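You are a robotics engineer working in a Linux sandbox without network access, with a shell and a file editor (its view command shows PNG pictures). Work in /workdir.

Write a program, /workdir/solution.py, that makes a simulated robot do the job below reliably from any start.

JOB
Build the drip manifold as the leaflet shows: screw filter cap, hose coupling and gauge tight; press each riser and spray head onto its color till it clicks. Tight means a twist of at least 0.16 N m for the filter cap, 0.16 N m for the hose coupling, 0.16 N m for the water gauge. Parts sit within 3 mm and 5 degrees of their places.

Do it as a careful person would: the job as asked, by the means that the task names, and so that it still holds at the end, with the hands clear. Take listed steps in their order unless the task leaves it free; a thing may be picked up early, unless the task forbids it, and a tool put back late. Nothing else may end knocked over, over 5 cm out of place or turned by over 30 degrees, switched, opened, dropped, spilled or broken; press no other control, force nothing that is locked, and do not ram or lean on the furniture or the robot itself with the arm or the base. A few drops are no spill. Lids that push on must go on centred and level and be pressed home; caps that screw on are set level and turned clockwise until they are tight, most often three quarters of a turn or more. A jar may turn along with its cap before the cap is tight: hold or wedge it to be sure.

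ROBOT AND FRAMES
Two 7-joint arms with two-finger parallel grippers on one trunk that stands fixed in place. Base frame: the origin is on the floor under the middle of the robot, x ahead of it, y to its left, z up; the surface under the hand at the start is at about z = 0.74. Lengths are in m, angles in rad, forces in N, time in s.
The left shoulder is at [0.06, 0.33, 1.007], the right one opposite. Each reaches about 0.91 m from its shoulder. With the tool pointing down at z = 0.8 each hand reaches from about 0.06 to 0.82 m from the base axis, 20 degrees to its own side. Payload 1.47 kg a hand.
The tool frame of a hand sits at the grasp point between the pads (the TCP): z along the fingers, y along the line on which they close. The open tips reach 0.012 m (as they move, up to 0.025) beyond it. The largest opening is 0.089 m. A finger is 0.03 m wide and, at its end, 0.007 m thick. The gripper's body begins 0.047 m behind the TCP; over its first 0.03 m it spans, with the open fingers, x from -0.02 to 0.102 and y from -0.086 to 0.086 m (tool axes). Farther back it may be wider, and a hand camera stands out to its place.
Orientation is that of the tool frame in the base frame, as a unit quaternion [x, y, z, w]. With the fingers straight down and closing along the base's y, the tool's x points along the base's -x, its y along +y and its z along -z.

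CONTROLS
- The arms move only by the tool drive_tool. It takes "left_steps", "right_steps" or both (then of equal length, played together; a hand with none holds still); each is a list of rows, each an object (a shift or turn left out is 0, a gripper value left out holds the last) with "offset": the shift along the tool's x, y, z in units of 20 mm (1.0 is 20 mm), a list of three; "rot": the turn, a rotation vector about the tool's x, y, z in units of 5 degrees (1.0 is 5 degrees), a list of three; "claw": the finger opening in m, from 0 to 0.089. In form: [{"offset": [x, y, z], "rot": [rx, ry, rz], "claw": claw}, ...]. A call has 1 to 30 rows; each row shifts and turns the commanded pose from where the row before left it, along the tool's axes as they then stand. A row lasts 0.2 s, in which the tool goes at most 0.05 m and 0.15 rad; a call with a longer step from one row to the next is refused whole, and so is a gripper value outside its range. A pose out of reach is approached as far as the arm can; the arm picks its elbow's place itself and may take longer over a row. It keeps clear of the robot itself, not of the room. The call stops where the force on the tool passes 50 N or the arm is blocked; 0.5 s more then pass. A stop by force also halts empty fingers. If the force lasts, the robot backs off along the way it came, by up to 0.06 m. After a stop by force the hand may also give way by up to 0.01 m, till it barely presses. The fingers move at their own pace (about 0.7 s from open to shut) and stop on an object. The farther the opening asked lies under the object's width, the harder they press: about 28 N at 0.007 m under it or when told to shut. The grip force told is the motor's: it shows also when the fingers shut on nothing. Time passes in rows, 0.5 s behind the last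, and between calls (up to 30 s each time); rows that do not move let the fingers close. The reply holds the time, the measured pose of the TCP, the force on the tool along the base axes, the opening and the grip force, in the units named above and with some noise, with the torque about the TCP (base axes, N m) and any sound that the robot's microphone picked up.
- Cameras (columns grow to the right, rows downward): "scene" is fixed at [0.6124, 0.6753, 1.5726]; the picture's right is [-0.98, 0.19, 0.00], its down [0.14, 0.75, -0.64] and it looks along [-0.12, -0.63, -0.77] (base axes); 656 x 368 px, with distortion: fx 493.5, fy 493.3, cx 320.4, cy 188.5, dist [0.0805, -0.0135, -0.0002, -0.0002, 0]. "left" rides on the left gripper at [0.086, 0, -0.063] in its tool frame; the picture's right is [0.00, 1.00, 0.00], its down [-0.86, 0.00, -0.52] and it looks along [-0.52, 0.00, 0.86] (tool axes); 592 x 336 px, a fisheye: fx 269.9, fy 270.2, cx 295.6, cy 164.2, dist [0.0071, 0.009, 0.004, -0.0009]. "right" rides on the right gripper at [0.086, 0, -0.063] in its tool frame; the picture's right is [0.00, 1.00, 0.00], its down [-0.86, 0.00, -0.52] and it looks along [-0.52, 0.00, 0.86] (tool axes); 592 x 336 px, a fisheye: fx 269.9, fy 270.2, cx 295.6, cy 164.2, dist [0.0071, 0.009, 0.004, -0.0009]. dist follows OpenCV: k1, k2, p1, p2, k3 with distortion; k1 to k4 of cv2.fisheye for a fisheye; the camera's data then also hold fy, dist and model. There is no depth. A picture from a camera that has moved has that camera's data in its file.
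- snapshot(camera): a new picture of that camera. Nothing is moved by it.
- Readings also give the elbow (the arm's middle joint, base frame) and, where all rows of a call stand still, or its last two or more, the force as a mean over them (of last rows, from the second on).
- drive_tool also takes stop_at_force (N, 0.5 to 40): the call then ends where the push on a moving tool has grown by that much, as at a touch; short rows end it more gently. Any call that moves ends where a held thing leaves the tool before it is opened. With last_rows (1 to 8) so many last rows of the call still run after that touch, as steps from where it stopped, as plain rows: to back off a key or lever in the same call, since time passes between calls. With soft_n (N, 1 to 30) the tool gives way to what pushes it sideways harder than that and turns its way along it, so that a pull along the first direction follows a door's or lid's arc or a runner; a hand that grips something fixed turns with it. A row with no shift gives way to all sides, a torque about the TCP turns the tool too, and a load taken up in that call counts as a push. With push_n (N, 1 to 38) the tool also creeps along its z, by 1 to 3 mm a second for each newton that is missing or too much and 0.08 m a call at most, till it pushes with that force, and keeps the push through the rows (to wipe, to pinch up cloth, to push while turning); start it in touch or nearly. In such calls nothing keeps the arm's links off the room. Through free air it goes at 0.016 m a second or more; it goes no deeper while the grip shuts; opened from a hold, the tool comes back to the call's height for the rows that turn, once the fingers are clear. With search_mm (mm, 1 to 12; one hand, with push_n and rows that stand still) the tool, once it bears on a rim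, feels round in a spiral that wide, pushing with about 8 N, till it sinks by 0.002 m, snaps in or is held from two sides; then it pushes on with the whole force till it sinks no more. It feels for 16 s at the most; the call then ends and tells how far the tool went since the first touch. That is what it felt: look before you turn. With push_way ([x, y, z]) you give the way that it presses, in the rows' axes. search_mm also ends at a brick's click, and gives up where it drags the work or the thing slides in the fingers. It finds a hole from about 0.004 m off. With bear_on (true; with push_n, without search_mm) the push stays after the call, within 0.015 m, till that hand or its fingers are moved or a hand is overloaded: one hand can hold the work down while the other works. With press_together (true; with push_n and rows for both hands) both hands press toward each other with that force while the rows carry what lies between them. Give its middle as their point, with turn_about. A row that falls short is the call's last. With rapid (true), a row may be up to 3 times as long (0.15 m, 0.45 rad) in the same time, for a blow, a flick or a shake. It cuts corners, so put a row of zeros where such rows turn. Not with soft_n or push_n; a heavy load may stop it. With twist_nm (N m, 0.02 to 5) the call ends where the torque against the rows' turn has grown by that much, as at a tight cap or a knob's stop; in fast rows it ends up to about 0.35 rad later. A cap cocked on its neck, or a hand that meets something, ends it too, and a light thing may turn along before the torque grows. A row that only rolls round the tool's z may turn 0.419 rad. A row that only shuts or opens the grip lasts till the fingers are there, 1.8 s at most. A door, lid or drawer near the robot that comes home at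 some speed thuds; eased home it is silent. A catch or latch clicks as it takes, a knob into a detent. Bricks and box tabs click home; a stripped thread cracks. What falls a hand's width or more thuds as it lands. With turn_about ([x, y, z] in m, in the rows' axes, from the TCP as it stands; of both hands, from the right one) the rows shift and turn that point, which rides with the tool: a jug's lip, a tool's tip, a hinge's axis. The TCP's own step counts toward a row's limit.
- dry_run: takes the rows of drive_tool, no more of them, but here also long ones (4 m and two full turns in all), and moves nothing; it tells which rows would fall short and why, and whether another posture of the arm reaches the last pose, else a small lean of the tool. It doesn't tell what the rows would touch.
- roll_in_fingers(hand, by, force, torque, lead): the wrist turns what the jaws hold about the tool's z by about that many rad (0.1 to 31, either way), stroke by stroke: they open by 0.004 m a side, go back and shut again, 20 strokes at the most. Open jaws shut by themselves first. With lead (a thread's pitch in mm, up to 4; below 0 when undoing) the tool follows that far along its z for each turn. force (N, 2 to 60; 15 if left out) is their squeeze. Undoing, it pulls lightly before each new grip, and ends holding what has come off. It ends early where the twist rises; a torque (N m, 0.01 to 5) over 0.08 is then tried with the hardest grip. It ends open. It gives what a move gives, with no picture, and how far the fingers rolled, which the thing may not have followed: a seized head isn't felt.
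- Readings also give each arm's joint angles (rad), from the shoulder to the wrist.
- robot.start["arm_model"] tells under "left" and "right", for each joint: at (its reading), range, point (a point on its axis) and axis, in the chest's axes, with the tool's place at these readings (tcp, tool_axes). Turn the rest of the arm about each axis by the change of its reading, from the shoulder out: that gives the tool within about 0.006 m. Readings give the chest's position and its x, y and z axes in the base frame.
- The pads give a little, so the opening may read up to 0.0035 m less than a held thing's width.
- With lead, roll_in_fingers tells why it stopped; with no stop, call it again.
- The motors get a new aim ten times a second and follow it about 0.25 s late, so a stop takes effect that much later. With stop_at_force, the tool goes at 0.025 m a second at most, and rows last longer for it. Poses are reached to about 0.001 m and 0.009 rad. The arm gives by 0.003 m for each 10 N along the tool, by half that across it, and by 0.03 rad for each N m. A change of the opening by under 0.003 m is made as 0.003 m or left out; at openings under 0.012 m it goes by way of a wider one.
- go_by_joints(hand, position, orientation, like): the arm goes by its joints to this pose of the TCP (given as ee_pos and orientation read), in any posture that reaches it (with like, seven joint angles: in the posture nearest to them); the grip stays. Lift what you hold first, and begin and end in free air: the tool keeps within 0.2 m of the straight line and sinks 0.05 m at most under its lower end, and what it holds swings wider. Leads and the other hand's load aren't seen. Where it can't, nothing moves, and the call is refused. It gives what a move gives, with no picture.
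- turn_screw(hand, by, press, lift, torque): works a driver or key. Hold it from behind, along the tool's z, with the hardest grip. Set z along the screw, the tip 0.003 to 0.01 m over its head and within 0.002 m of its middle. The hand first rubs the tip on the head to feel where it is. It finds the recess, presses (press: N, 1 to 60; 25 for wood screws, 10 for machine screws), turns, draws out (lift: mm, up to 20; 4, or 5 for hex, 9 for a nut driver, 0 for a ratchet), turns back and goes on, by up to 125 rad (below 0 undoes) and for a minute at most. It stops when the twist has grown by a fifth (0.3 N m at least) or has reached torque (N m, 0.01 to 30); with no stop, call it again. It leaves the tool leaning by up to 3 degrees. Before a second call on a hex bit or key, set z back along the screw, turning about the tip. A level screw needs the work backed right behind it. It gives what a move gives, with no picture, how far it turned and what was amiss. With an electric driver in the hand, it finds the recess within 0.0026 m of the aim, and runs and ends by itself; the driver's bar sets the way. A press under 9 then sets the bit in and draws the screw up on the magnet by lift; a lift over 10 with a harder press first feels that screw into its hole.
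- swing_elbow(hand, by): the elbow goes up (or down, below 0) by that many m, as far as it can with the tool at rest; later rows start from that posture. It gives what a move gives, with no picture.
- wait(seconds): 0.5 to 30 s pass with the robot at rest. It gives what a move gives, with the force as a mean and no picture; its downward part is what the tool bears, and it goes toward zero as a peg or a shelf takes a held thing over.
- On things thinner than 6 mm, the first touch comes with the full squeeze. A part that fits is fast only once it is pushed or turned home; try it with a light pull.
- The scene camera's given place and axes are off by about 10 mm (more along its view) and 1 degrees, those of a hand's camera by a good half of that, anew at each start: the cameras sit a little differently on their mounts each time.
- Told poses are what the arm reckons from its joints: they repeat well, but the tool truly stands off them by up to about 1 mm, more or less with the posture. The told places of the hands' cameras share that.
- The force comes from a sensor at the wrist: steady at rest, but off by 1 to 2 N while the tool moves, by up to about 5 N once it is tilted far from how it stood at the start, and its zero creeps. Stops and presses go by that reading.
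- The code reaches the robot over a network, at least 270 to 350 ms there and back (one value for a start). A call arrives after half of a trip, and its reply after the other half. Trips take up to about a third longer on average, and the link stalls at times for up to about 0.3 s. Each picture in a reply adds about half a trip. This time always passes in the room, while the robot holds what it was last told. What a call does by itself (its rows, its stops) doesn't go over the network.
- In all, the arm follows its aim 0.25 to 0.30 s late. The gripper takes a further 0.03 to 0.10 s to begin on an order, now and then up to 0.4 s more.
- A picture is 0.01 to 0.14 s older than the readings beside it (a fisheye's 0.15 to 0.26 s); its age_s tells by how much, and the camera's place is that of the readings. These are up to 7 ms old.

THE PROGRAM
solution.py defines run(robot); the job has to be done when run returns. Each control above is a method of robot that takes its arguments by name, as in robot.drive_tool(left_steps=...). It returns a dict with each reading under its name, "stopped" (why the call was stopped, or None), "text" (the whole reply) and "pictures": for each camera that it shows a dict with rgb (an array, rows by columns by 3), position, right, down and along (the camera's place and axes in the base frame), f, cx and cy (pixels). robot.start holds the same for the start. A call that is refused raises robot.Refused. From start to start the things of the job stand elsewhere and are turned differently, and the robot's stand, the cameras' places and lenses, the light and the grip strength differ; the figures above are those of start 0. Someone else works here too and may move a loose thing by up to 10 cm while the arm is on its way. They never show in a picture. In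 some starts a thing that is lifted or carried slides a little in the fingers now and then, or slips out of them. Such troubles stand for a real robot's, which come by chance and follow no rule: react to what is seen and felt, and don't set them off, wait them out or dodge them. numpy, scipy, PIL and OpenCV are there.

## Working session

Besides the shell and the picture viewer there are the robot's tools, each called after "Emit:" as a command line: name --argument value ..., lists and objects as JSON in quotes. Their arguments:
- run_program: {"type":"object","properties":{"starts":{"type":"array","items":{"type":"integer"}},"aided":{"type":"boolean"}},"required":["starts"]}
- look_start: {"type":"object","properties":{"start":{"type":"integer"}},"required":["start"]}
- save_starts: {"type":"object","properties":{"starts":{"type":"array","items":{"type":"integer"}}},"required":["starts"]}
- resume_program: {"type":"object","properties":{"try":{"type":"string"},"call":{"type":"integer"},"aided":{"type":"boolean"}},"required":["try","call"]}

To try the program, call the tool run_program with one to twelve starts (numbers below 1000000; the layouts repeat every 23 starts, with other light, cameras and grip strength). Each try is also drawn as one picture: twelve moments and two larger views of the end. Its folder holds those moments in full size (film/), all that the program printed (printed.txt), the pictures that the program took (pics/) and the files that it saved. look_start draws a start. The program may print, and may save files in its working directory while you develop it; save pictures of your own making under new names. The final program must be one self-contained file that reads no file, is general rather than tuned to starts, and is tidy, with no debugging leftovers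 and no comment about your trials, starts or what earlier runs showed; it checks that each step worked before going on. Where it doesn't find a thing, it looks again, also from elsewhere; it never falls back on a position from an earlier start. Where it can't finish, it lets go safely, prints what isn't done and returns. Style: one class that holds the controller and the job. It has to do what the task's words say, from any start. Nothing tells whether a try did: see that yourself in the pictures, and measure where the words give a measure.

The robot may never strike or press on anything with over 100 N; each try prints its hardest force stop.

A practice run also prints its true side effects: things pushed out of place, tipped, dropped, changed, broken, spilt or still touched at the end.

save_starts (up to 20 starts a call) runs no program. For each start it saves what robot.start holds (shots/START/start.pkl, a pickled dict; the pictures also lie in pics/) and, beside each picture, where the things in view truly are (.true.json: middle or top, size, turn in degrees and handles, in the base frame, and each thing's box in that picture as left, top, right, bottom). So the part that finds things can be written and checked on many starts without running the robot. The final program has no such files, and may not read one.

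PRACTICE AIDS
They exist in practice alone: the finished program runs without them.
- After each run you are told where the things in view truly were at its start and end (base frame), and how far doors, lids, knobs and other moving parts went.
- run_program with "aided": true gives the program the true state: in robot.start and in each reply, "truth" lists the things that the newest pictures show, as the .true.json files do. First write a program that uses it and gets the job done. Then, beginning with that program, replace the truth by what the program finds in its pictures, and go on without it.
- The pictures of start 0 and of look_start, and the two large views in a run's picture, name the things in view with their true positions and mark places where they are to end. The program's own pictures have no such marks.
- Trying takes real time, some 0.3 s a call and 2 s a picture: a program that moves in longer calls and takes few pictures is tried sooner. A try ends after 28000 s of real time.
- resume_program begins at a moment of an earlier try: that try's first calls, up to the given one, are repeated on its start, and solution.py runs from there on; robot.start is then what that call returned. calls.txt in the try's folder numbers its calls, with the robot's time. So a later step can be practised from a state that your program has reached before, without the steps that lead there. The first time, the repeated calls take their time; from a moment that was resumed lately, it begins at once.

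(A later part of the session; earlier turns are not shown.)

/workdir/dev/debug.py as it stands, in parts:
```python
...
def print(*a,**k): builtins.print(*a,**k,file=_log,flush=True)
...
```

```bash
cd /workdir && grep -h CURVE runs/031_*/log.txt | cut -c1-290 | head -6; cat > v/cy.py <<'EOF'
import glob,sys,collections
import numpy as np
for f in sorted(glob.glob('runs/'+sys.argv[1]+'_*/log.txt')):
    print(f)
    for l in open(f):
        if l.startswith('CYCLE'):
            c=eval(l[6:]); print(c['n'],c['part'][0],c['up'],c['m'],c['d'],'t',c['t0'],c['t1'],c['t2'],'z',c['z1'],c['z2'] if c['on'] else 'OFF',' '.join('%.1f/%.1f'%tuple(x) for x in c['feet']),'r',c['res'],c['res2'] if c['m']=='D' else '','CLICK'*c['clicked'])
EOF
./py v/cy.py 031
```

```text
CURVE yellow spray head [[-2.7, -2.7, -2.7, -2.7, -2.8, -2.8, -2.9, -3.0, -3.0, -3.0, -3.0, -3.0, -3.0, -3.1, -3.1, -3.0, -3.0, -3.0, -3.0, -3.1], [3.1, 2.8, 1.1, 2.8, 3.4, 5.0, 5.7, 6.5, 7.5, 7.4, 7.4, 6.6, 5.6, 4.6, 4.0, 2.5, 2.5, 2.6, 3.1, 4.5]]
CURVE red spray head [[-1.6, -1.7, -0.7, -1.0, -1.8, -2.1, -2.3, -2.5, -2.6, -2.8, -2.8, -2.9, -2.9, -2.8, -2.9, -1.6, -0.7, -1.1, -1.8, -2.0], [2.7, 0.7, 0.2, 2.3, 3.5, 4.0, 5.6, 7.0, 7.0, 8.7, 7.7, 6.0, 4.5, 2.8, 0.4, 0.0, 0.2, 1.8, 3.2, 3.8]]
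CURVE yellow spray head [[0.0, -0.0, -0.1, -0.0, -0.1, -0.2, -0.5, -0.7, -0.7, -0.9, -0.9, -0.9, -1.0, -1.0, -1.0, -1.0, -1.0, -1.0, -0.9, -0.9], [3.8, 2.3, 0.6, 2.3, 3.8, 4.8, 6.0, 7.1, 7.3, 9.0, 9.0, 7.4, 5.0, 3.9, 4.1, 1.1, 0.1, 0.3, 2.3, 3.4]]
CURVE red spray head [[-1.3, -1.3, -1.3, -1.2, -1.3, -1.4, -1.5, -1.6, -1.7, -1.8, -1.9, -1.9, -1.9, -1.9, -1.9, -2.0, -1.2, -1.0, -1.2, -1.6], [3.9, 2.4, 0.7, 2.6, 3.7, 5.0, 6.4, 6.7, 8.0, 9.3, 8.3, 6.8, 5.5, 4.1, 2.5, 0.6, -0.9, 2.5, 3.7, 4.7]]
CURVE yellow spray head [[-1.2, -1.2, -1.2, -1.2, -1.2, -1.3, -1.4, -1.7, -1.8, -1.9, -2.2, -2.2, -2.2, -2.3, -2.2, -2.2, -2.2, -2.2, -2.2, -2.2], [3.6, 3.6, 2.2, 2.2, 4.3, 5.6, 7.1, 8.5, 9.6, 11.5, 9.0, 6.9, 6.0, 4.5, 3.2, 0.6, -2.9, -1.2, 2.5, 4.3]]
CURVE red spray head [[-1.5, -1.6, -1.6, -1.6, -1.5, -1.7, -1.9, -1.9, -2.2, -2.4, -2.4, -2.5, -2.5, -2.4, -2.5, -2.5, -1.6, -1.6, -1.5, -1.8], [3.4, 2.7, 0.8, 2.8, 3.6, 5.6, 6.6, 6.6, 7.8, 9.5, 8.5, 6.7, 6.0, 3.8, 2.8, 1.0, 0.1, 2.8, 3.9, 5.5]]
runs/031_start27/log.txt
127 y 1 A 0.0 t 4 3 3 z 2.4 2.4 0.1/-2.6 r 4.2  
163 y 1 B -1.5 t 4 3 3 z 3.4 3.4 1.8/-2.0 2.1/-3.9 r 9.6  
193 y 1 A 1.5 t 4 4 4 z 2.4 2.4 -0.8/-2.1 r 3.5  
223 y 1 A 1.5 t 4 4 4 z 1.4 1.4 -0.8/-2.2 r 3.1  
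255 y 1 C 0.0 t 4 3 3 z 8.4 OFF 0.8/-2.3 1.2/-3.2 0.7/-8.2 r 10.8  CLICK
416 r 1 A 0.0 t 0 0 0 z 1.4 0.4 -0.1/-1.7 r 3.9  
434 r 1 D -1.5 t 0 3 45 z 3.4 3.4 1.7/-3.1 1.6/-4.8 r 9.7 6.6 
464 r 1 A -1.5 t 1 1 7 z 1.4 0.4 0.8/-1.6 r 3.7  
482 r 1 D 0.0 t 3 3 46 z 3.4 3.4 0.0/-1.8 0.0/-3.0 r 9.3 5.2 
517 r 1 A 0.0 t 4 4 6 z 2.4 0.4 0.3/-2.0 r 4.1  
549 r 1 E 1.5 t 4 4 8 z 2.4 0.4 -0.0/-0.6 0.3/-2.9 0.3/-2.8 r 4.9  
581 r 1 C 0.0 t 4 3 3 z 4.4 4.4 0.2/-2.2 0.2/-3.3 -0.0/-5.6 r 15.7  
613 r 1 E 0.0 t 4 4 26 z 2.4 1.4 0.3/-1.4 0.1/-3.2 0.1/-3.4 r 5.8  
648 r 1 D 0.0 t 4 4 23 z 3.4 1.4 0.7/-2.9 0.7/-3.6 r 9.8 5.8 
678 r 1 A 1.5 t 4 4 7 z 1.4 0.4 -0.5/-2.0 r 3.0  
708 r 1 A 0.0 t 4 4 4 z 2.4 0.4 0.5/-2.5 r 3.6  
runs/031_start32/log.txt
122 y 0 A 0.0 t 0 0 0 z 1.4 2.4 0.6/0.0 r 4.5  
135 y 0 A 0.0 t 0 0 0 z 1.4 1.4 -0.2/-2.5 r 4.8  
149 y 0 B -1.5 t 0 1 1 z 2.4 2.4 1.0/-2.2 1.4/-3.4 r 10.2  
162 y 0 A -1.5 t 0 1 1 z 1.4 1.4 1.9/-0.3 r 4.2  
176 y 0 B 0.0 t 1 1 2 z 2.4 2.4 0.1/-0.7 0.0/-1.6 r 10.4  
190 y 0 B 1.5 t 1 1 1 z 2.4 2.4 -0.9/-0.9 -1.3/-1.3 r 9.4  
205 y 0 E 0.0 t 1 0 0 z 2.4 2.4 0.1/-0.0 0.2/-0.6 0.2/-0.8 r 4.4  
218 y 0 A 0.0 t 1 0 0 z 1.4 1.4 0.6/-0.5 r 4.2  
233 y 0 E 0.0 t 1 0 0 z 1.4 1.4 0.8/0.4 1.0/-0.7 1.0/-0.7 r 4.9  
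264 y 0 B -1.5 t 1 1 1 z 2.4 2.4 1.0/-0.4 1.2/-1.6 r 9.7  
277 y 0 A 0.0 t 1 1 1 z 1.4 1.4 0.6/-0.6 r 4.7  
291 y 0 B 1.5 t 1 1 1 z 2.4 2.4 -0.8/-0.6 -0.9/-1.3 r 9.4  
309 y 0 D 0.0 t 1 1 0 z 2.4 2.4 0.7/-0.3 0.5/-1.1 r 9.1 5.9 
327 y 0 D -1.5 t 1 1 1 z 2.4 2.4 0.7/-0.2 0.9/-1.5 r 9.4 7.1 
342 y 0 E 1.5 t 1 0 0 z 2.4 2.4 -1.0/-0.1 -1.0/-0.8 -1.0/-0.9 r 4.1  
355 y 0 A -1.5 t 1 1 1 z 1.4 1.4 1.2/-0.2 r 4.3  
368 y 0 A 0.0 t 1 0 0 z 1.4 1.4 0.0/-0.6 r 4.2  
382 y 0 B 0.0 t 1 1 1 z 2.4 2.4 0.5/-0.5 0.4/-1.4 r 10.3  
395 y 0 A 0.0 t 1 1 1 z 1.4 1.4 -0.6/-0.4 r 4.4  
482 r 1 A 0.0 t 1 1 1 z 2.4 2.4 0.1/-1.2 r 4.5  
514 r 1 C 0.0 t 2 1 1 z 4.4 4.4 -0.4/-0.3 -0.6/-1.4 -0.7/-3.0 r 15.4  
532 r 1 D 0.0 t 2 2 4 z 4.4 4.4 0.0/-2.6 -0.1/-2.6 r 9.4 8.8 
568 r 1 A 0.0 t 2 1 1 z 2.4 2.4 -0.5/-1.3 r 4.0  
583 r 1 C 0.0 t 2 1 1 z 4.4 4.4 -1.1/-1.6 -1.1/-2.2 -1.1/-4.2 r 15.1  
618 r 1 D 0.0 t 1 1 1 z 2.4 2.4 0.3/-0.6 0.3/-1.1 r 9.4 6.9 
631 r 1 A -1.5 t 1 1 1 z 2.4 2.4 0.2/-0.3 r 4.5  
646 r 1 C 1.5 t 1 1 1 z 4.4 4.4 -1.1/-0.2 -1.2/-1.2 -1.0/-3.0 r 15.3  
661 r 1 C -1.5 t 1 1 1 z 3.4 3.4 0.2/-1.9 0.3/-1.9 0.2/-2.1 r 15.3  
691 r 1 A 1.5 t 0 0 90 z 0.4 OFF -0.1/1.3 r 4.7  
runs/031_start33/log.txt
123 y 0 A 0.0 t 0 0 1 z 2.4 3.4 0.9/-1.2 r 4.2  
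137 y 0 B 1.5 t 0 1 1 z 2.4 2.4 -0.9/-0.9 -1.0/-1.7 r 8.2  
152 y 0 C 1.5 t 0 2 2 z 4.4 4.4 -0.7/-1.1 -0.6/-1.9 -0.7/-3.7 r 14.9  
167 y 0 C 0.0 t 1 3 3 z 4.4 4.4 1.1/-1.2 1.0/-1.9 1.2/-3.9 r 14.2  
180 y 0 A -1.5 t 2 1 1 z 3.4 3.4 1.1/2.6 r 5.2  
198 y 0 D -1.5 t 1 2 2 z 3.4 3.4 1.0/-2.1 1.2/-3.0 r 10.3 5.9 
211 y 0 A 0.0 t 1 3 3 z 2.4 2.4 1.0/-2.1 r 4.2  
226 y 0 E -1.5 t 2 3 3 z 2.4 2.4 1.2/-1.7 1.2/-2.2 1.2/-2.2 r 4.5  
239 y 0 A 1.5 t 2 1 1 z 2.4 2.4 -1.4/-2.1 r 4.0  
254 y 0 E -1.5 t 0 2 2 z 2.4 2.4 1.4/-1.5 1.3/-2.6 1.3/-2.6 r 4.9  
268 y 0 B -1.5 t 2 2 2 z 2.4 2.4 -0.0/-2.6 -0.1/-3.2 r 9.9  
283 y 0 C -1.5 t 1 5 5 z 4.4 4.4 1.5/-2.2 1.8/-3.2 1.7/-4.9 r 16.2  
315 y 0 E 1.5 t 0 0 0 z 2.4 2.4 -0.9/-0.2 -0.9/-1.2 -0.9/-1.2 r 4.9  
328 y 0 A 0.0 t 0 0 0 z 2.4 2.4 0.5/-0.9 r 5.1  
346 y 0 D 1.5 t 0 1 1 z 2.4 3.4 -0.6/-0.9 -0.5/-2.0 r 10.4 6.2 
361 y 0 E 0.0 t 0 1 1 z 2.4 2.4 0.4/-0.5 0.2/-1.2 0.2/-1.3 r 5.3  
376 y 0 E 0.0 t 0 0 0 z 2.4 2.4 0.4/-0.4 0.8/-1.3 0.8/-1.3 r 5.6  
394 y 0 D 0.0 t 0 1 0 z 3.4 3.4 -0.4/-1.3 -0.5/-2.0 r 7.8 5.0 
408 y 0 B 0.0 t 0 1 1 z 2.4 2.4 0.3/-1.5 0.4/-2.0 r 9.6  
495 r 1 A 0.0 t 0 0 0 z 1.4 1.4 -0.4/-1.6 r 4.4  
510 r 1 E 0.0 t 0 0 0 z 1.4 1.4 -0.6/-1.1 -0.6/-1.6 -0.7/-1.8 r 4.5  
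528 r 1 D -1.5 t 0 0 0 z 2.4 2.4 1.0/-1.7 0.9/-2.6 r 9.4 5.2 
542 r 1 B 1.5 t 0 2 2 z 2.4 2.4 -1.1/-1.7 -1.0/-2.9 r 8.4  
555 r 1 A 0.0 t 3 3 3 z 1.4 1.4 0.5/-1.7 r 4.3  
568 r 1 A 0.0 t 3 2 2 z 1.4 1.4 -0.1/-1.7 r 4.6  
598 r 1 A 0.0 t 0 0 0 z 1.4 1.4 -0.7/-1.4 r 4.7  
613 r 1 E 0.0 t 1 0 0 z 1.4 1.4 -1.0/-0.7 -1.0/-1.3 -0.9/-1.4 r 5.2  
626 r 1 A 1.5 t 1 1 9 z 1.4 1.4 -0.5/-1.1 r 4.2  
657 r 1 B 0.0 t 0 1 1 z 2.4 2.4 -0.4/-1.2 -0.6/-2.0 r 10.2  
672 r 1 C 0.0 t 0 3 3 z 3.4 3.4 -0.2/-1.0 -0.3/-2.1 -0.4/-2.7 r 15.2  
686 r 1 B -1.5 t 0 1 1 z 2.4 2.4 1.2/-1.6 1.2/-2.2 r 9.1  
700 r 1 B -1.5 t 0 1 1 z 2.4 2.4 1.1/-1.3 1.2/-2.1 r 10.2  
715 r 1 C -1.5 t 0 1 2 z 3.4 3.4 -0.0/-1.4 0.0/-2.1 0.3/-2.6 r 15.1  
733 r 1 D -1.5 t 0 1 1 z 2.4 2.4 1.1/-1.1 0.9/-2.0 r 8.9 6.5 
748 r 1 E 0.0 t 0 0 0 z 1.4 1.4 -0.7/-1.0 -0.8/-1.5 -0.8/-1.6 r 4.1  
763 r 1 E 0.0 t 1 1 1 z 1.4 1.4 -0.6/-0.8 -1.0/-1.3 -1.0/-1.4 r 5.0  
runs/031_start37/log.txt
121 y 1 A 0.0 t 0 0 5 z 1.4 0.4 0.2/-0.7 r 3.2  
139 y 1 D 0.0 t 2 1 9 z 2.4 0.4 -0.8/-1.6 -1.0/-3.1 r 9.3 4.7 
169 y 1 A 1.5 t 0 0 28 z 1.4 1.4 -1.0/-0.5 r 3.1  
204 y 1 E 0.0 t 4 4 27 z 1.4 1.4 0.8/-0.1 1.0/-1.1 0.9/-1.1 r 4.5  
234 y 1 A 0.0 t 4 4 23 z 1.4 1.4 1.0/-1.3 r 4.4  
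272 y 1 D 1.5 t 1 1 18 z 2.4 0.4 -1.1/-0.3 -1.2/-1.3 r 9.2 5.0 
304 y 1 C -1.5 t 0 1 90 z 3.4 OFF 1.0/-0.8 0.9/-1.4 1.0/-2.2 r 15.5  
434 r 1 A 0.0 t 0 0 0 z 1.4 1.4 -0.5/-1.0 r 3.5  
447 r 1 A 0.0 t 0 0 0 z 1.4 1.4 -0.9/-1.7 r 4.4  
460 r 1 A -1.5 t 1 0 0 z 1.4 1.4 0.3/-1.2 r 4.0  
474 r 1 B 0.0 t 0 0 0 z 2.4 2.4 -0.4/-1.4 -0.3/-2.3 r 9.2  
489 r 1 C -1.5 t 0 1 1 z 4.4 4.4 0.9/-1.1 0.9/-2.5 1.1/-3.7 r 16.4  
512 r 1 C -1.5 t 0 1 1 z 3.4 4.4 0.6/-1.4 0.8/-2.6 0.9/-3.6 r 14.9  
550 r 1 E 1.5 t 0 0 0 z 1.4 1.4 -0.2/0.8 -2.0/-0.9 -2.1/-0.9 r 4.4  
564 r 1 B -1.5 t 1 1 0 z 2.4 2.4 1.1/-0.7 1.0/-1.9 r 9.4  
595 r 1 B 1.5 t 1 1 1 z 2.4 2.4 -0.5/-0.1 -1.2/-1.6 r 9.1  
608 r 1 A -1.5 t 1 1 1 z 1.4 1.4 0.2/-0.6 r 4.8  
626 r 1 D 1.5 t 1 2 2 z 2.4 2.4 -0.9/-0.7 -0.6/-1.7 r 9.8 5.3 
640 r 1 B -1.5 t 3 2 2 z 2.4 2.4 -0.0/-0.9 -0.3/-1.7 r 9.2  
671 r 1 B 0.0 t 1 1 1 z 2.4 2.4 -0.6/-1.0 -0.7/-1.9 r 9.7  
689 r 1 D 0.0 t 1 1 1 z 2.4 2.4 -1.0/-0.8 -0.9/-1.7 r 8.9 4.7 
runs/031_start38/log.txt
125 y 1 A 0.0 t 1 1 1 z 1.4 1.4 0.8/-2.4 r 4.9  
143 y 1 D -1.5 t 0 3 3 z 2.4 2.4 1.7/-2.7 2.1/-3.4 r 9.5 4.0 
158 y 1 C 1.5 t 2 3 3 z 3.4 3.4 -0.6/-2.7 -0.6/-3.4 -0.6/-4.0 r 15.4  
171 y 1 A 1.5 t 2 2 3 z 1.4 1.4 -0.7/-2.4 r 4.7  
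185 y 1 B 0.0 t 2 3 3 z 2.4 2.4 1.2/-2.6 1.5/-3.4 r 9.8  
199 y 1 B -1.5 t 2 5 5 z 2.4 2.4 1.6/-2.7 1.4/-3.3 r 9.2  
238 y 0 D -1.5 t 0 1 1 z 2.4 2.4 1.1/-2.2 1.3/-2.9 r 10.1 6.1 
269 y 0 B 0.0 t 4 4 5 z 2.4 2.4 0.6/-1.9 0.7/-2.4 r 10.5  
304 y 0 D -1.5 t 0 0 1 z 2.4 2.4 2.0/-1.6 1.7/-2.6 r 10.2 6.2 
318 y 0 B 0.0 t 0 1 1 z 2.4 2.4 1.3/-1.9 1.3/-2.5 r 10.6  
333 y 0 C 1.5 t 0 1 1 z 3.4 3.4 -0.6/-1.8 -0.5/-2.6 -0.5/-2.9 r 15.6  
351 y 0 D -1.5 t 0 1 1 z 2.4 2.4 1.1/-2.2 1.5/-2.8 r 10.2 6.4 
364 y 0 A 0.0 t 1 0 0 z 1.4 1.4 1.0/-1.9 r 5.4  
378 y 0 B 0.0 t 1 1 1 z 2.4 2.4 1.0/-1.9 1.1/-2.6 r 10.6  
410 y 0 E -1.5 t 1 1 1 z 1.4 1.4 1.0/-1.7 2.3/-2.1 2.2/-2.1 r 4.6  
424 y 0 B 1.5 t 0 1 1 z 2.4 2.4 -1.1/-2.2 -1.0/-2.7 r 10.0  
521 r 1 C -1.5 t 0 2 2 z 8.4 OFF 2.0/-3.4 1.8/-4.9 2.4/-9.7 r 12.8  CLICK
runs/031_start82/log.txt
123 y 1 A 0.0 t 0 1 0 z 2.4 4.4 0.6/-2.7 r 5.5  
155 y 1 C 0.0 t 0 1 1 z 8.4 OFF 0.2/-2.2 0.7/-4.0 0.6/-8.0 r 15.8  CLICK
476 r 1 A 0.0 t 0 0 5 z 2.4 0.4 -0.1/-1.6 r 4.4  
511 r 1 D 0.0 t 0 1 18 z 2.4 0.4 -0.0/-1.5 -0.0/-1.9 r 10.8 6.0 
546 r 1 D 1.5 t 1 0 17 z 2.4 0.4 -1.2/-1.5 -1.2/-2.2 r 9.9 5.5 
581 r 1 D 0.0 t 1 1 18 z 2.4 0.4 0.0/-1.8 -0.0/-2.6 r 9.1 6.1 
612 r 1 B 1.5 t 0 1 21 z 2.4 0.4 -1.2/-1.7 -1.2/-2.6 r 10.2  
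647 r 1 D 1.5 t 0 1 19 z 2.4 0.4 -1.0/-2.0 -0.9/-2.6 r 9.7 5.1 
678 r 1 B 0.0 t 0 1 19 z 2.4 0.4 0.0/-1.2 -0.1/-2.0 r 9.6  
710 r 1 C 0.0 t 0 1 1 z 4.4 4.4 -0.2/-1.6 -0.5/-2.3 -0.1/-3.6 r 15.6  
725 r 1 E 1.5 t 0 1 10 z 1.4 0.4 -0.2/-0.7 -1.2/-1.3 -1.1/-1.4 r 4.6  
760 r 1 D 1.5 t 0 1 5 z 2.4 0.4 -1.0/-1.9 -1.1/-2.7 r 9.8 5.3 
792 r 1 E 0.0 t 0 0 5 z 2.4 0.4 -0.5/-1.2 -0.3/-1.7 -0.2/-1.7 r 4.4  
```

```bash
cd /workdir && wc -l src/*.py && cat mk.sh
```

```text
  194 src/a_geometry.py
  161 src/b2_parts.py
   77 src/b_shapes.py
  277 src/c_vision.py
  239 src/d_finding.py
  380 src/e_motion.py
  411 src/f_job.py
 1739 total
#!/bin/bash
# mk.sh [final | RUN CALL]
cd /workdir
cat src/a_geometry.py src/b_shapes.py src/b2_parts.py src/c_vision.py src/d_finding.py src/e_motion.py src/f_job.py > core.py
if [ "$1" = final ]; then cp core.py solution.py; else
 { cat core.py; if [ -n "$1" ]; then echo "RESUME,CALL='$(ls -d /workdir/runs/$1*|head -1)',$2"; else echo "RESUME=None"; fi; cat dev/debug.py; [ -n "$3" ] && cat dev/$3.py; } > solution.py; fi
python3 -m py_compile solution.py && wc -l core.py
```

```bash
cd /workdir && cat src/f_job.py
```

```text
    # ------------------------------------------------------------ picking a part up

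    def plans(self, part, maps, places):
        """For each hand: the holds, the ways to pick the part at the places, and the cost of setting it on."""
        holds, cost = holds_for(part, places[0])
        opening, seat = part.width + 11, self.over_port(part, part.seat)[None]
        for hand in HANDS:
            picks = self.grasps(hand, maps, places, holds, opening, 65, 15 if abs(places[0, 2, 2]) > 0.9 else 180)
            sets = self.grasps(hand, maps, seat, holds, opening, part.rim - part.seat + 25)
            yield Record(hand=hand, holds=holds, picks=picks, cost=picks.cost + cost, onward=sets.cost,
                         width=part.width, opening=opening)

    def makeshifts(self, part, maps):
        """Like plans, but for a part in a tight spot, with less to spare; they lead only to a better place."""
        maps = {**maps, 2: maps[0], 6: maps[2]}
        for width, holds, cost in makeshift_holds(part):
            for hand in HANDS:
                picks = self.grasps(hand, maps, part.at[None], holds, width + 7, 65, 10)
                yield Record(hand=hand, holds=holds, picks=picks, cost=picks.cost + cost,
                             onward=np.full(picks.cost.shape, np.inf), width=width, opening=width + 7)

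    def choose_pick(self, part):
        """The best way to pick the part; one that cannot go on to its port counts as a long detour."""
        for clutter in (True, False):
            maps = self.relief(part, clutter)
            for plans in (self.plans(part, maps, part.at[None]), self.makeshifts(part, maps)):
                merit, k, plan = best_of((-cost, k, plan) for plan in plans
                                         for k, cost in enumerate((plan.cost + np.minimum(plan.onward, 7))[0]))
                if np.isfinite(merit):
                    return Record(part=part, hand=plan.hand, width=plan.width, opening=plan.opening, clutter=clutter,
                                  hold=plan.holds[k], tool=plan.picks.tools[0, k], joints=plan.picks.joints[0, k],
                                  direct=plan.onward[0, k] < 7)
        part.state = 'lost'
        raise RuntimeError(f'there is no room to grasp the {part.name}')

    def sight(self, part, hand):
        """Look at the part from close by; the picture, if the part lay as expected."""
        picture, expected, others = self.snapshot(hand), part.at, self.things(part)
        score, at = confirm(part, expected, picture, others)
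        unmoved = length(middle_of(part, at) - middle_of(part, expected)) < 7 and at[:3, 2] @ expected[:3, 2] > 0.96
        if score < (FAINT if unmoved else FOUND):
            read_paints(picture, moved(self.assembly(), self.manifold) + self.fixtures)
            part.state = 'lost'
            if self.spot(part, [picture], SURE):
                self.review([picture])
            raise RuntimeError(f'the {part.name} is not where it was')
        part.at = at
        return picture if unmoved else None

    def take_hold(self, way):
        """Shut the fingers, and draw back unless they find the width that is due."""
        self.grip(way.hand, 0)
        if not -3 < self.opening(way.hand) - way.width < 3.5:
            self.grip(way.hand, way.opening)
            self.lift(way.hand, 50)
            raise RuntimeError(f'the fingers missed the {way.part.name}')

    def pick(self, part):
        """Come down on the part, looking twice on the way, and lift it; or hold off if it has been moved."""
        way = self.choose_pick(part)
        hand, grasp = way.hand, inverse(part.at) @ way.tool
        self.make_way_for(hand)
        self.travel(hand, self.relief(clutter=way.clutter), raised(way.tool, 65), way.joints, way.opening)
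        for height in (24, 0):
            picture = self.sight(part, hand)
            if picture is None:
                return self.lift(hand, 0 if height else 40)
            if self.move(hand, raised(part.at @ grasp, height), picture.tool, step=10, stop_at_force=5):
                self.lift(hand, 50)
                raise RuntimeError(f'the fingers met something beside the {part.name}')
        self.take_hold(way)
        way.hold = inverse(self.snapshot(hand).tool) @ part.at
        self.held, part.state, part.known = way, 'held', True
        self.lift(hand, 30)

    def check_hold(self, picture):
        """Follow the part if it has slid.

        The camera sees that well only across its line of sight, so both ways that look alike are tried.
        """
        part, hold = self.held.part, self.held.hold
        sight = unit(middle_of(part, hold) - place_of(CAMERA))
        across, ends = np.cross(Y, sight), np.outer((0, part.top), Z)
        ways = np.array([3 * across, Y, 0.3 * sight])
        score, seen = refit_hold(part, hold, picture, ways)
        for by in (-8, 8, 14):
            other_score, other = refit_hold(part, pose(by * Z) @ hold, picture, ways)
            if other_score > max(score + 0.15, FOUND):
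                score, seen = other_score, other
        shift = (middle_of(part, seen) - middle_of(part, hold)) * (score > 0.3)
        if score > 0.3 and np.abs((apply(seen, ends) - apply(hold, ends)) @ across).max() > 1.3:
            slide = shift @ across
            sideways, deeper = (refit_hold(part, pose(way * slide / (way @ across)) @ hold, picture,
                                           np.array([way, Y, 0.5 * sight])) for way in (X, Z))
            self.held.hold = deeper[1] if deeper[0] > sideways[0] + 0.05 * (slide < 0) else sideways[1]
        else:
            self.held.hold = pose(shift * Y) @ hold

    def choose_place(self, maps):
        """Where to put the held part so that it can be taken to its port; the hand's pose and joints there."""
        held, part = self.held, self.held.part
        spots = pose(free_places(self.table, maps, 0.5 * part.top + 32, self.on_bench(part.port, -130, 0)))
        rests = [rest for rest in part.rests if floor_under(part, rest) < 1 and rest[2, 2] > -0.9]
        if part.at[2, 2] < -0.9:
            rests.append(resting(part.piece, 108))
        groups, options = [part.at[None]], []
        if len(spots):
            groups += [(spots[:, None] @ spins_of(rest, 30)).reshape(-1, 4, 4) for rest in rests]
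        for places in groups:
            puts = [self.grasps(held.hand, maps, raised(places, drop), held.hold[None], held.opening, 60, 10)
                    for drop in (2, 9)]
            if any(np.isfinite(put.cost).any() for put in puts):
                onward = np.min([(plan.cost + plan.onward).min(1) for plan in self.plans(part, maps, places)], 0)
                for put, extra in zip(puts, (0, 10)):
                    cost = put.cost[:, 0] + np.minimum(onward, 30) + extra + 20 * (places is groups[0])
                    options += zip(-cost, places, put.tools[:, 0], put.joints[:, 0])
        if not options:
            raise RuntimeError(f'there is no room to put the {part.name} down')
        return best_of(options)[1:]

    def put_down(self):
        """Put the held part on the table, to take it in a better hold."""
        maps, hand = self.relief(), self.held.hand
        place, tool, joints = self.choose_place(maps)
        self.travel(hand, maps, raised(tool, 60), joints)
        self.move(hand, raised(tool, 10))
        self.move(hand, raised(tool, -10), step=3, stop_at_force=3)
        self.release('loose', place, 60)

    def empty(self, hand, part):
        """Open the hand just above a free place, in case the part is caught in it."""
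        maps = self.relief()
        spots = free_places(self.table, maps, 90, self.on_bench(0, -110, 0))
        way = self.grasps(hand, maps, pose(spots + 30 * Z), POINTING_DOWN[None], OPEN, 60)
        if not np.isfinite(way.cost).any():
            raise RuntimeError(f'there is no room to empty the {hand} hand')
        k = way.cost.argmin()
        self.make_way_for(hand)
        self.travel(hand, maps, raised(way.tools[k, 0], 60), way.joints[k, 0])
        self.move(hand, way.tools[k, 0], step=5, stop_at_force=3)
        self.grip(hand, OPEN)
        self.lift(hand, 60)
        part.at = pose(spots[k])

    def find_again(self, part):
        """Find a lost part; one that slipped may also have lodged between the fingers."""
        hand, self.fumbled = self.fumbled, None
        if hand:
            self.lift(hand, 40)
            if self.opening(hand) < 2 and self.look_for(part):
                return
            self.empty(hand, part)
        if not self.look_for(part):
            raise RuntimeError(f'the {part.name} is nowhere to be seen')

    def release(self, state, at, rise):
        held, self.held = self.held, None
        held.part.state, held.part.at = state, at
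        self.grip(held.hand, held.opening)
        self.lift(held.hand, rise)

    # ------------------------------------------------------------ setting a part on its port

    def foot(self):
        return place_of(self.tool(self.held.hand) @ self.held.hold)

    def set_on(self, part):
        """Carry the held part over its port, aim by the camera, lower it into its seat and let go."""
        held, hand = self.held, self.held.hand
        maps, rise = self.relief(), part.rim - part.seat + 25
        way = self.grasps(hand, maps, self.over_port(part, part.seat)[None], held.hold[None], held.opening, rise)
        if not held.direct or not np.isfinite(way.cost[0, 0]):
            return self.put_down()
        self.travel(hand, maps, raised(way.tools[0, 0], rise), way.joints[0, 0])
        for offset in np.vstack([0 * X, 1.7 * about(Z, np.array([0, 180, 60, 240, 120, 300]))[:, :3, 0]]):
            for height in (5, 3.5) if not offset.any() else (4,):
                picture = self.snapshot(hand)
                self.check_hold(picture)
                if not self.check_manifold(picture):
                    return
                place = place_of(self.over_port(part, part.rim + height)) + offset
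                goal = stood_on(picture.tool @ held.hold, place) @ inverse(held.hold)
                if gap(goal, picture.tool)[1] > 8:
                    return
                touched = self.move(hand, goal, picture.tool, step=8, stop_at_force=4)
                if touched:
                    break
            if not touched and self.sink(part):
                part.turned = 0.0
                return self.release('set', self.over_port(part, self.foot()[2]), 45)
            self.lift(hand, max(part.rim - self.foot()[2], 0) + 20)
        self.lift(hand, 20)
        held.direct = False
        if part.piece is CAP:
            # Its two ends look alike, so it is likely the wrong way round.
            held.hold, part.at = np.array([held.hold, part.at]) @ pose(part.top * Z, np.pi * X)
        raise RuntimeError(f'the {part.name} does not go onto its port')

    def sink(self, part):
        """Push the held part into its seat; tell whether it went in."""
        hand = self.held.hand
        bias, self.clicked = self.force(hand)[2], False
        self.push_down(hand, 5, bias)
        if part.pitch:
            return self.foot()[2] < part.seat + 2
        for force, least in ((10, -2), (16, 1.5)):
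            if part.seat + 1 < self.foot()[2] < part.rim - least:
                self.push_down(hand, force, bias)
        return self.foot()[2] < (part.rim + part.seat) / 2

    def inspect(self, part, hand):
        """Make sure from above that the part stands on its port."""
        picture = self.snapshot(hand)
        if not self.check_manifold(picture):
            raise RuntimeError('the manifold has moved')
        score, at = settle(part, part.at, [picture], self.things(part), (4, 2, 2), 2.0)
        if score < 0.3 or length(place_of(at) - place_of(part.at)) > 6:
            part.state = 'lost'
            raise RuntimeError(f'the {part.name} is not on its port')
        return picture

    # ------------------------------------------------------------ making a part fast

    def press(self, part):
        """Press the part home with the shut fingertips."""
        maps, tip = self.relief(part), fingertip(0)
        angles = grid(np.arange(0, 360, 15), (0, -16, 16, -28, 28))
        tools = about(Z, angles[:, 0]) @ POINTING_DOWN @ about(X, angles[:, 1])
        corners = tip * Z - 6 * np.sign(tools[:, 2, 1].round(3))[:, None] * Y
        tools = tools @ pose(-corners)

        def over_top(foot):
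            return pose(place_of(self.over_port(part, foot + part.top))) @ tools

        options = []
        for hand in HANDS:
            joints, cost = self.choices(hand, maps, over_top(part.home), 0, 45)
            cost += np.abs(angles[:, 1]) / 16 + (gap(self.tool(hand), part.at)[0] > 200)
            options.append((cost.min(), hand, cost.argmin(), joints[cost.argmin()]))
        cost, hand, k, joints = min(options, key=lambda option: option[0])
        if not np.isfinite(cost):
            raise RuntimeError(f'there is no room to press the {part.name}')
        self.make_way_for(hand)
        self.travel(hand, self.relief(), over_top(part.home + 45)[k], joints, 40)
        picture = self.inspect(part, hand)
        self.grip(hand, 0)
        idle = self.force(hand)
        self.move(hand, over_top(part.at[2, 3] + 3)[k], picture.tool, step=10, stop_at_force=4)
        level = over_top(part.home + 3)[k, 2, 3]
        depth = self.bear_down(hand, idle, level)
        if self.clicked and self.tool(hand)[2, 3] < level:
            part.state = 'done'
        self.lift(hand, 35 + depth)
        if part.state != 'done':
            raise RuntimeError(f'the {part.name} has not clicked')

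    def bear_down(self, hand, idle, level):
        """Press in small steps till it has clicked below the level; tell how far the hand's aim went down.

        The arm bends under the load, so its aim is steered against any sideways drift or force.
        """
        start, aim, load = self.tool(hand), np.zeros(3), 0
        while load < 42 and aim[2] > -50 and not (self.clicked and self.tool(hand)[2, 3] < level):
            step = 3 if load < 28 else 1.5
            stray = place_of(self.tool(hand) - start) - 0.25 * (self.force(hand) - idle) * (load > 2)
            aside = (aim - 0.8 * stray) * (1 + step / max(-aim[2], 9) * (load > 2))
            last, aim = aim, np.append(aside[:2], aim[2] - step)
            if self.drive(hand, rows_along(pose([last, aim]) @ start) + [{}]):
                break
            load = (self.force(hand) - idle)[2]
        return -aim[2]

    def choose_stroke(self, part):
        """The hand, hold, first pose and angle of the longest easy clockwise stroke round the part."""
        maps, options = self.relief(part), []
        spins = about(Z, -np.arange(0, 720, 10))
        for hand in HANDS:
            for slant in (0, -15, 15, -30, 30):
                hold = turning_hold(part, slant)
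                tools = self.over_port(part, part.home) @ spins @ inverse(hold)
                joints, cost = self.choices(hand, maps, tools[:36], part.width + 9, part.seat - part.home + 25)
                joints, fine = np.tile(joints, (2, 1)), np.tile((cost < 5) & (np.abs(joints[:, 6]) < 2.7), 2)
                links = fine[:-1] & fine[1:] & (np.abs(np.diff(joints[:, 6])) < 0.6)
                runs = [np.append(links[first:first + 30], False).argmin() for first in range(36)]
                first = np.argmax(runs)
                options.append((runs[first] - abs(slant) / 8, runs[first], Record(
                    part=part, hand=hand, width=part.width, opening=part.width + 9, hold=hold, direct=True,
                    spin=spins[first], joints=joints[first], angle=np.radians(10 * runs[first]))))
        _, steps, stroke = max(options, key=lambda option: option[0] + 100 * (option[1] >= 4))
        if steps < 4:
            raise RuntimeError(f'there is no room to turn the {part.name}')
        return stroke

    def turn(self, stroke, angle, **options):
        """Turn the hand clockwise round the part's axis; tell how far it went and if it was stopped."""
        count = int(abs(angle) / (0.3 if stroke.hold[2, 2] < -0.999 else 0.14)) + 1
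        before = self.tool(stroke.hand)
        move = stroke.hold @ pose(turn=-angle / count * Z) @ inverse(stroke.hold)
        stopped = self.drive(stroke.hand, rows_along(np.array([np.eye(4), move])) * count, **options)
        went = -turn_of(self.tool(stroke.hand) @ inverse(before))[2]
        return (went + 0.3) % TURN - 0.3 if stopped else angle, stopped

    def wind(self, part, stroke, resisting):
        """One stroke with the part gripped, in small steps once it resists; the angle, and if it still resists."""
        hand, went = stroke.hand, 0.0
        self.lift(hand, -part.pitch * stroke.angle / TURN)
        if not resisting:
            went, resisting = self.turn(stroke, stroke.angle, twist_nm=0.08)
        while resisting and went < stroke.angle and self.twist(hand) - stroke.idle < TIGHT + 0.03:
            went += self.turn(stroke, 0.06)[0]
            resisting = self.twist(hand) - stroke.idle > 0.04 or went < 0.3
        return went, resisting

    def screw(self, part):
        """Turn the part down stroke by stroke till it is tight; take it off again if it jams or never takes."""
        stroke = self.choose_stroke(part)
        hand = stroke.hand

        def first_pose(foot):
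            return self.over_port(part, foot) @ stroke.spin @ inverse(stroke.hold)

        self.make_way_for(hand)
        self.travel(hand, self.relief(), first_pose(part.seat + 25), stroke.joints, stroke.opening)
        picture = self.inspect(part, hand)
        if self.move(hand, first_pose(part.at[2, 3]), picture.tool, step=10, stop_at_force=5):
            self.lift(hand, 30)
            raise RuntimeError(f'the fingers met something beside the {part.name}')
        resisting = False
        while True:
            stroke.idle = self.twist(hand)
            self.take_hold(stroke)
            went, resisting = self.wind(part, stroke, resisting)
            part.turned += went
            part.at = self.over_port(part, max(part.seat - part.pitch * part.turned / TURN, part.home))
            twist = self.twist(hand)
            self.grip(hand, stroke.opening)
            tight = twist - self.twist(hand) > TIGHT
            if tight or part.turned > 7 * TURN:
                break
            self.turn(stroke, -went)
            self.move(hand, first_pose(part.at[2, 3]))
        if not tight or part.at[2, 3] > part.home + 3:
            self.take_off(part, stroke, went)
            raise RuntimeError(f'the {part.name} does not run down its thread')
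        part.state = 'done'
        self.lift(hand, 45)

    def take_off(self, part, stroke, angle):
        """Turn the part back and lift it off its port, unless the thread holds it."""
        self.take_hold(stroke)
        self.turn(stroke, -angle)
        part.turned -= angle
        self.held, part.state = stroke, 'held'
        if self.move(stroke.hand, raised(self.tool(stroke.hand), 25), step=2, stop_at_force=3):
            self.release('set', part.at, 45)

    # ------------------------------------------------------------ the job

    def advance(self, part):
        """Do the next step for the part."""
        if part.state == 'lost':
            self.find_again(part)
        elif part.state == 'loose':
            self.pick(part)
        elif part.state == 'held':
            self.set_on(part)
        elif part.pitch:
            self.screw(part)
        elif part.seat > part.home:
            self.press(part)
        else:
            self.inspect(part, min(HANDS, key=lambda hand: gap(self.tool(hand), part.at)[0]))
            part.state = 'done'

    def attempt(self, step, *arguments):
        """Try a step; tell whether it went through."""
        try:
            step(*arguments)
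        except (RuntimeError, ValueError, self.robot.Refused) as setback:
            print(f'Setback: {setback}.')
            return False
        return True

    def fit(self, part):
        """Work on the part till it is fast, or for as long as there is hope; tell whether it is fast."""
        patience = 45
        while part.state != 'done' and patience > 0:
            patience -= 1 if self.attempt(self.advance, part) else 4
        return part.state == 'done'

    def let_go(self):
        """Lower the held part onto whatever is under it, and open the fingers."""
        self.move(self.held.hand, raised(self.tool(self.held.hand), -400), step=5, stop_at_force=3)
        self.release('lost', None, 80)

    def build(self):
        """Fit the parts in their order as far as that goes, get the hands clear and tell how it stands."""
        if self.attempt(self.survey):
            all(self.fit(part) for part in self.parts)
        for step in (self.put_down, self.let_go):
            if self.held:
                self.attempt(step)
        for hand in HANDS if self.manifold is not None else ():
            self.attempt(self.park, hand)
        left = [part.name for part in self.parts if part.state != 'done']
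        print('Not done: ' + ', '.join(left) + '.' if left else 'The manifold is built.')


def run(robot):
    Assembler(robot).build()
```

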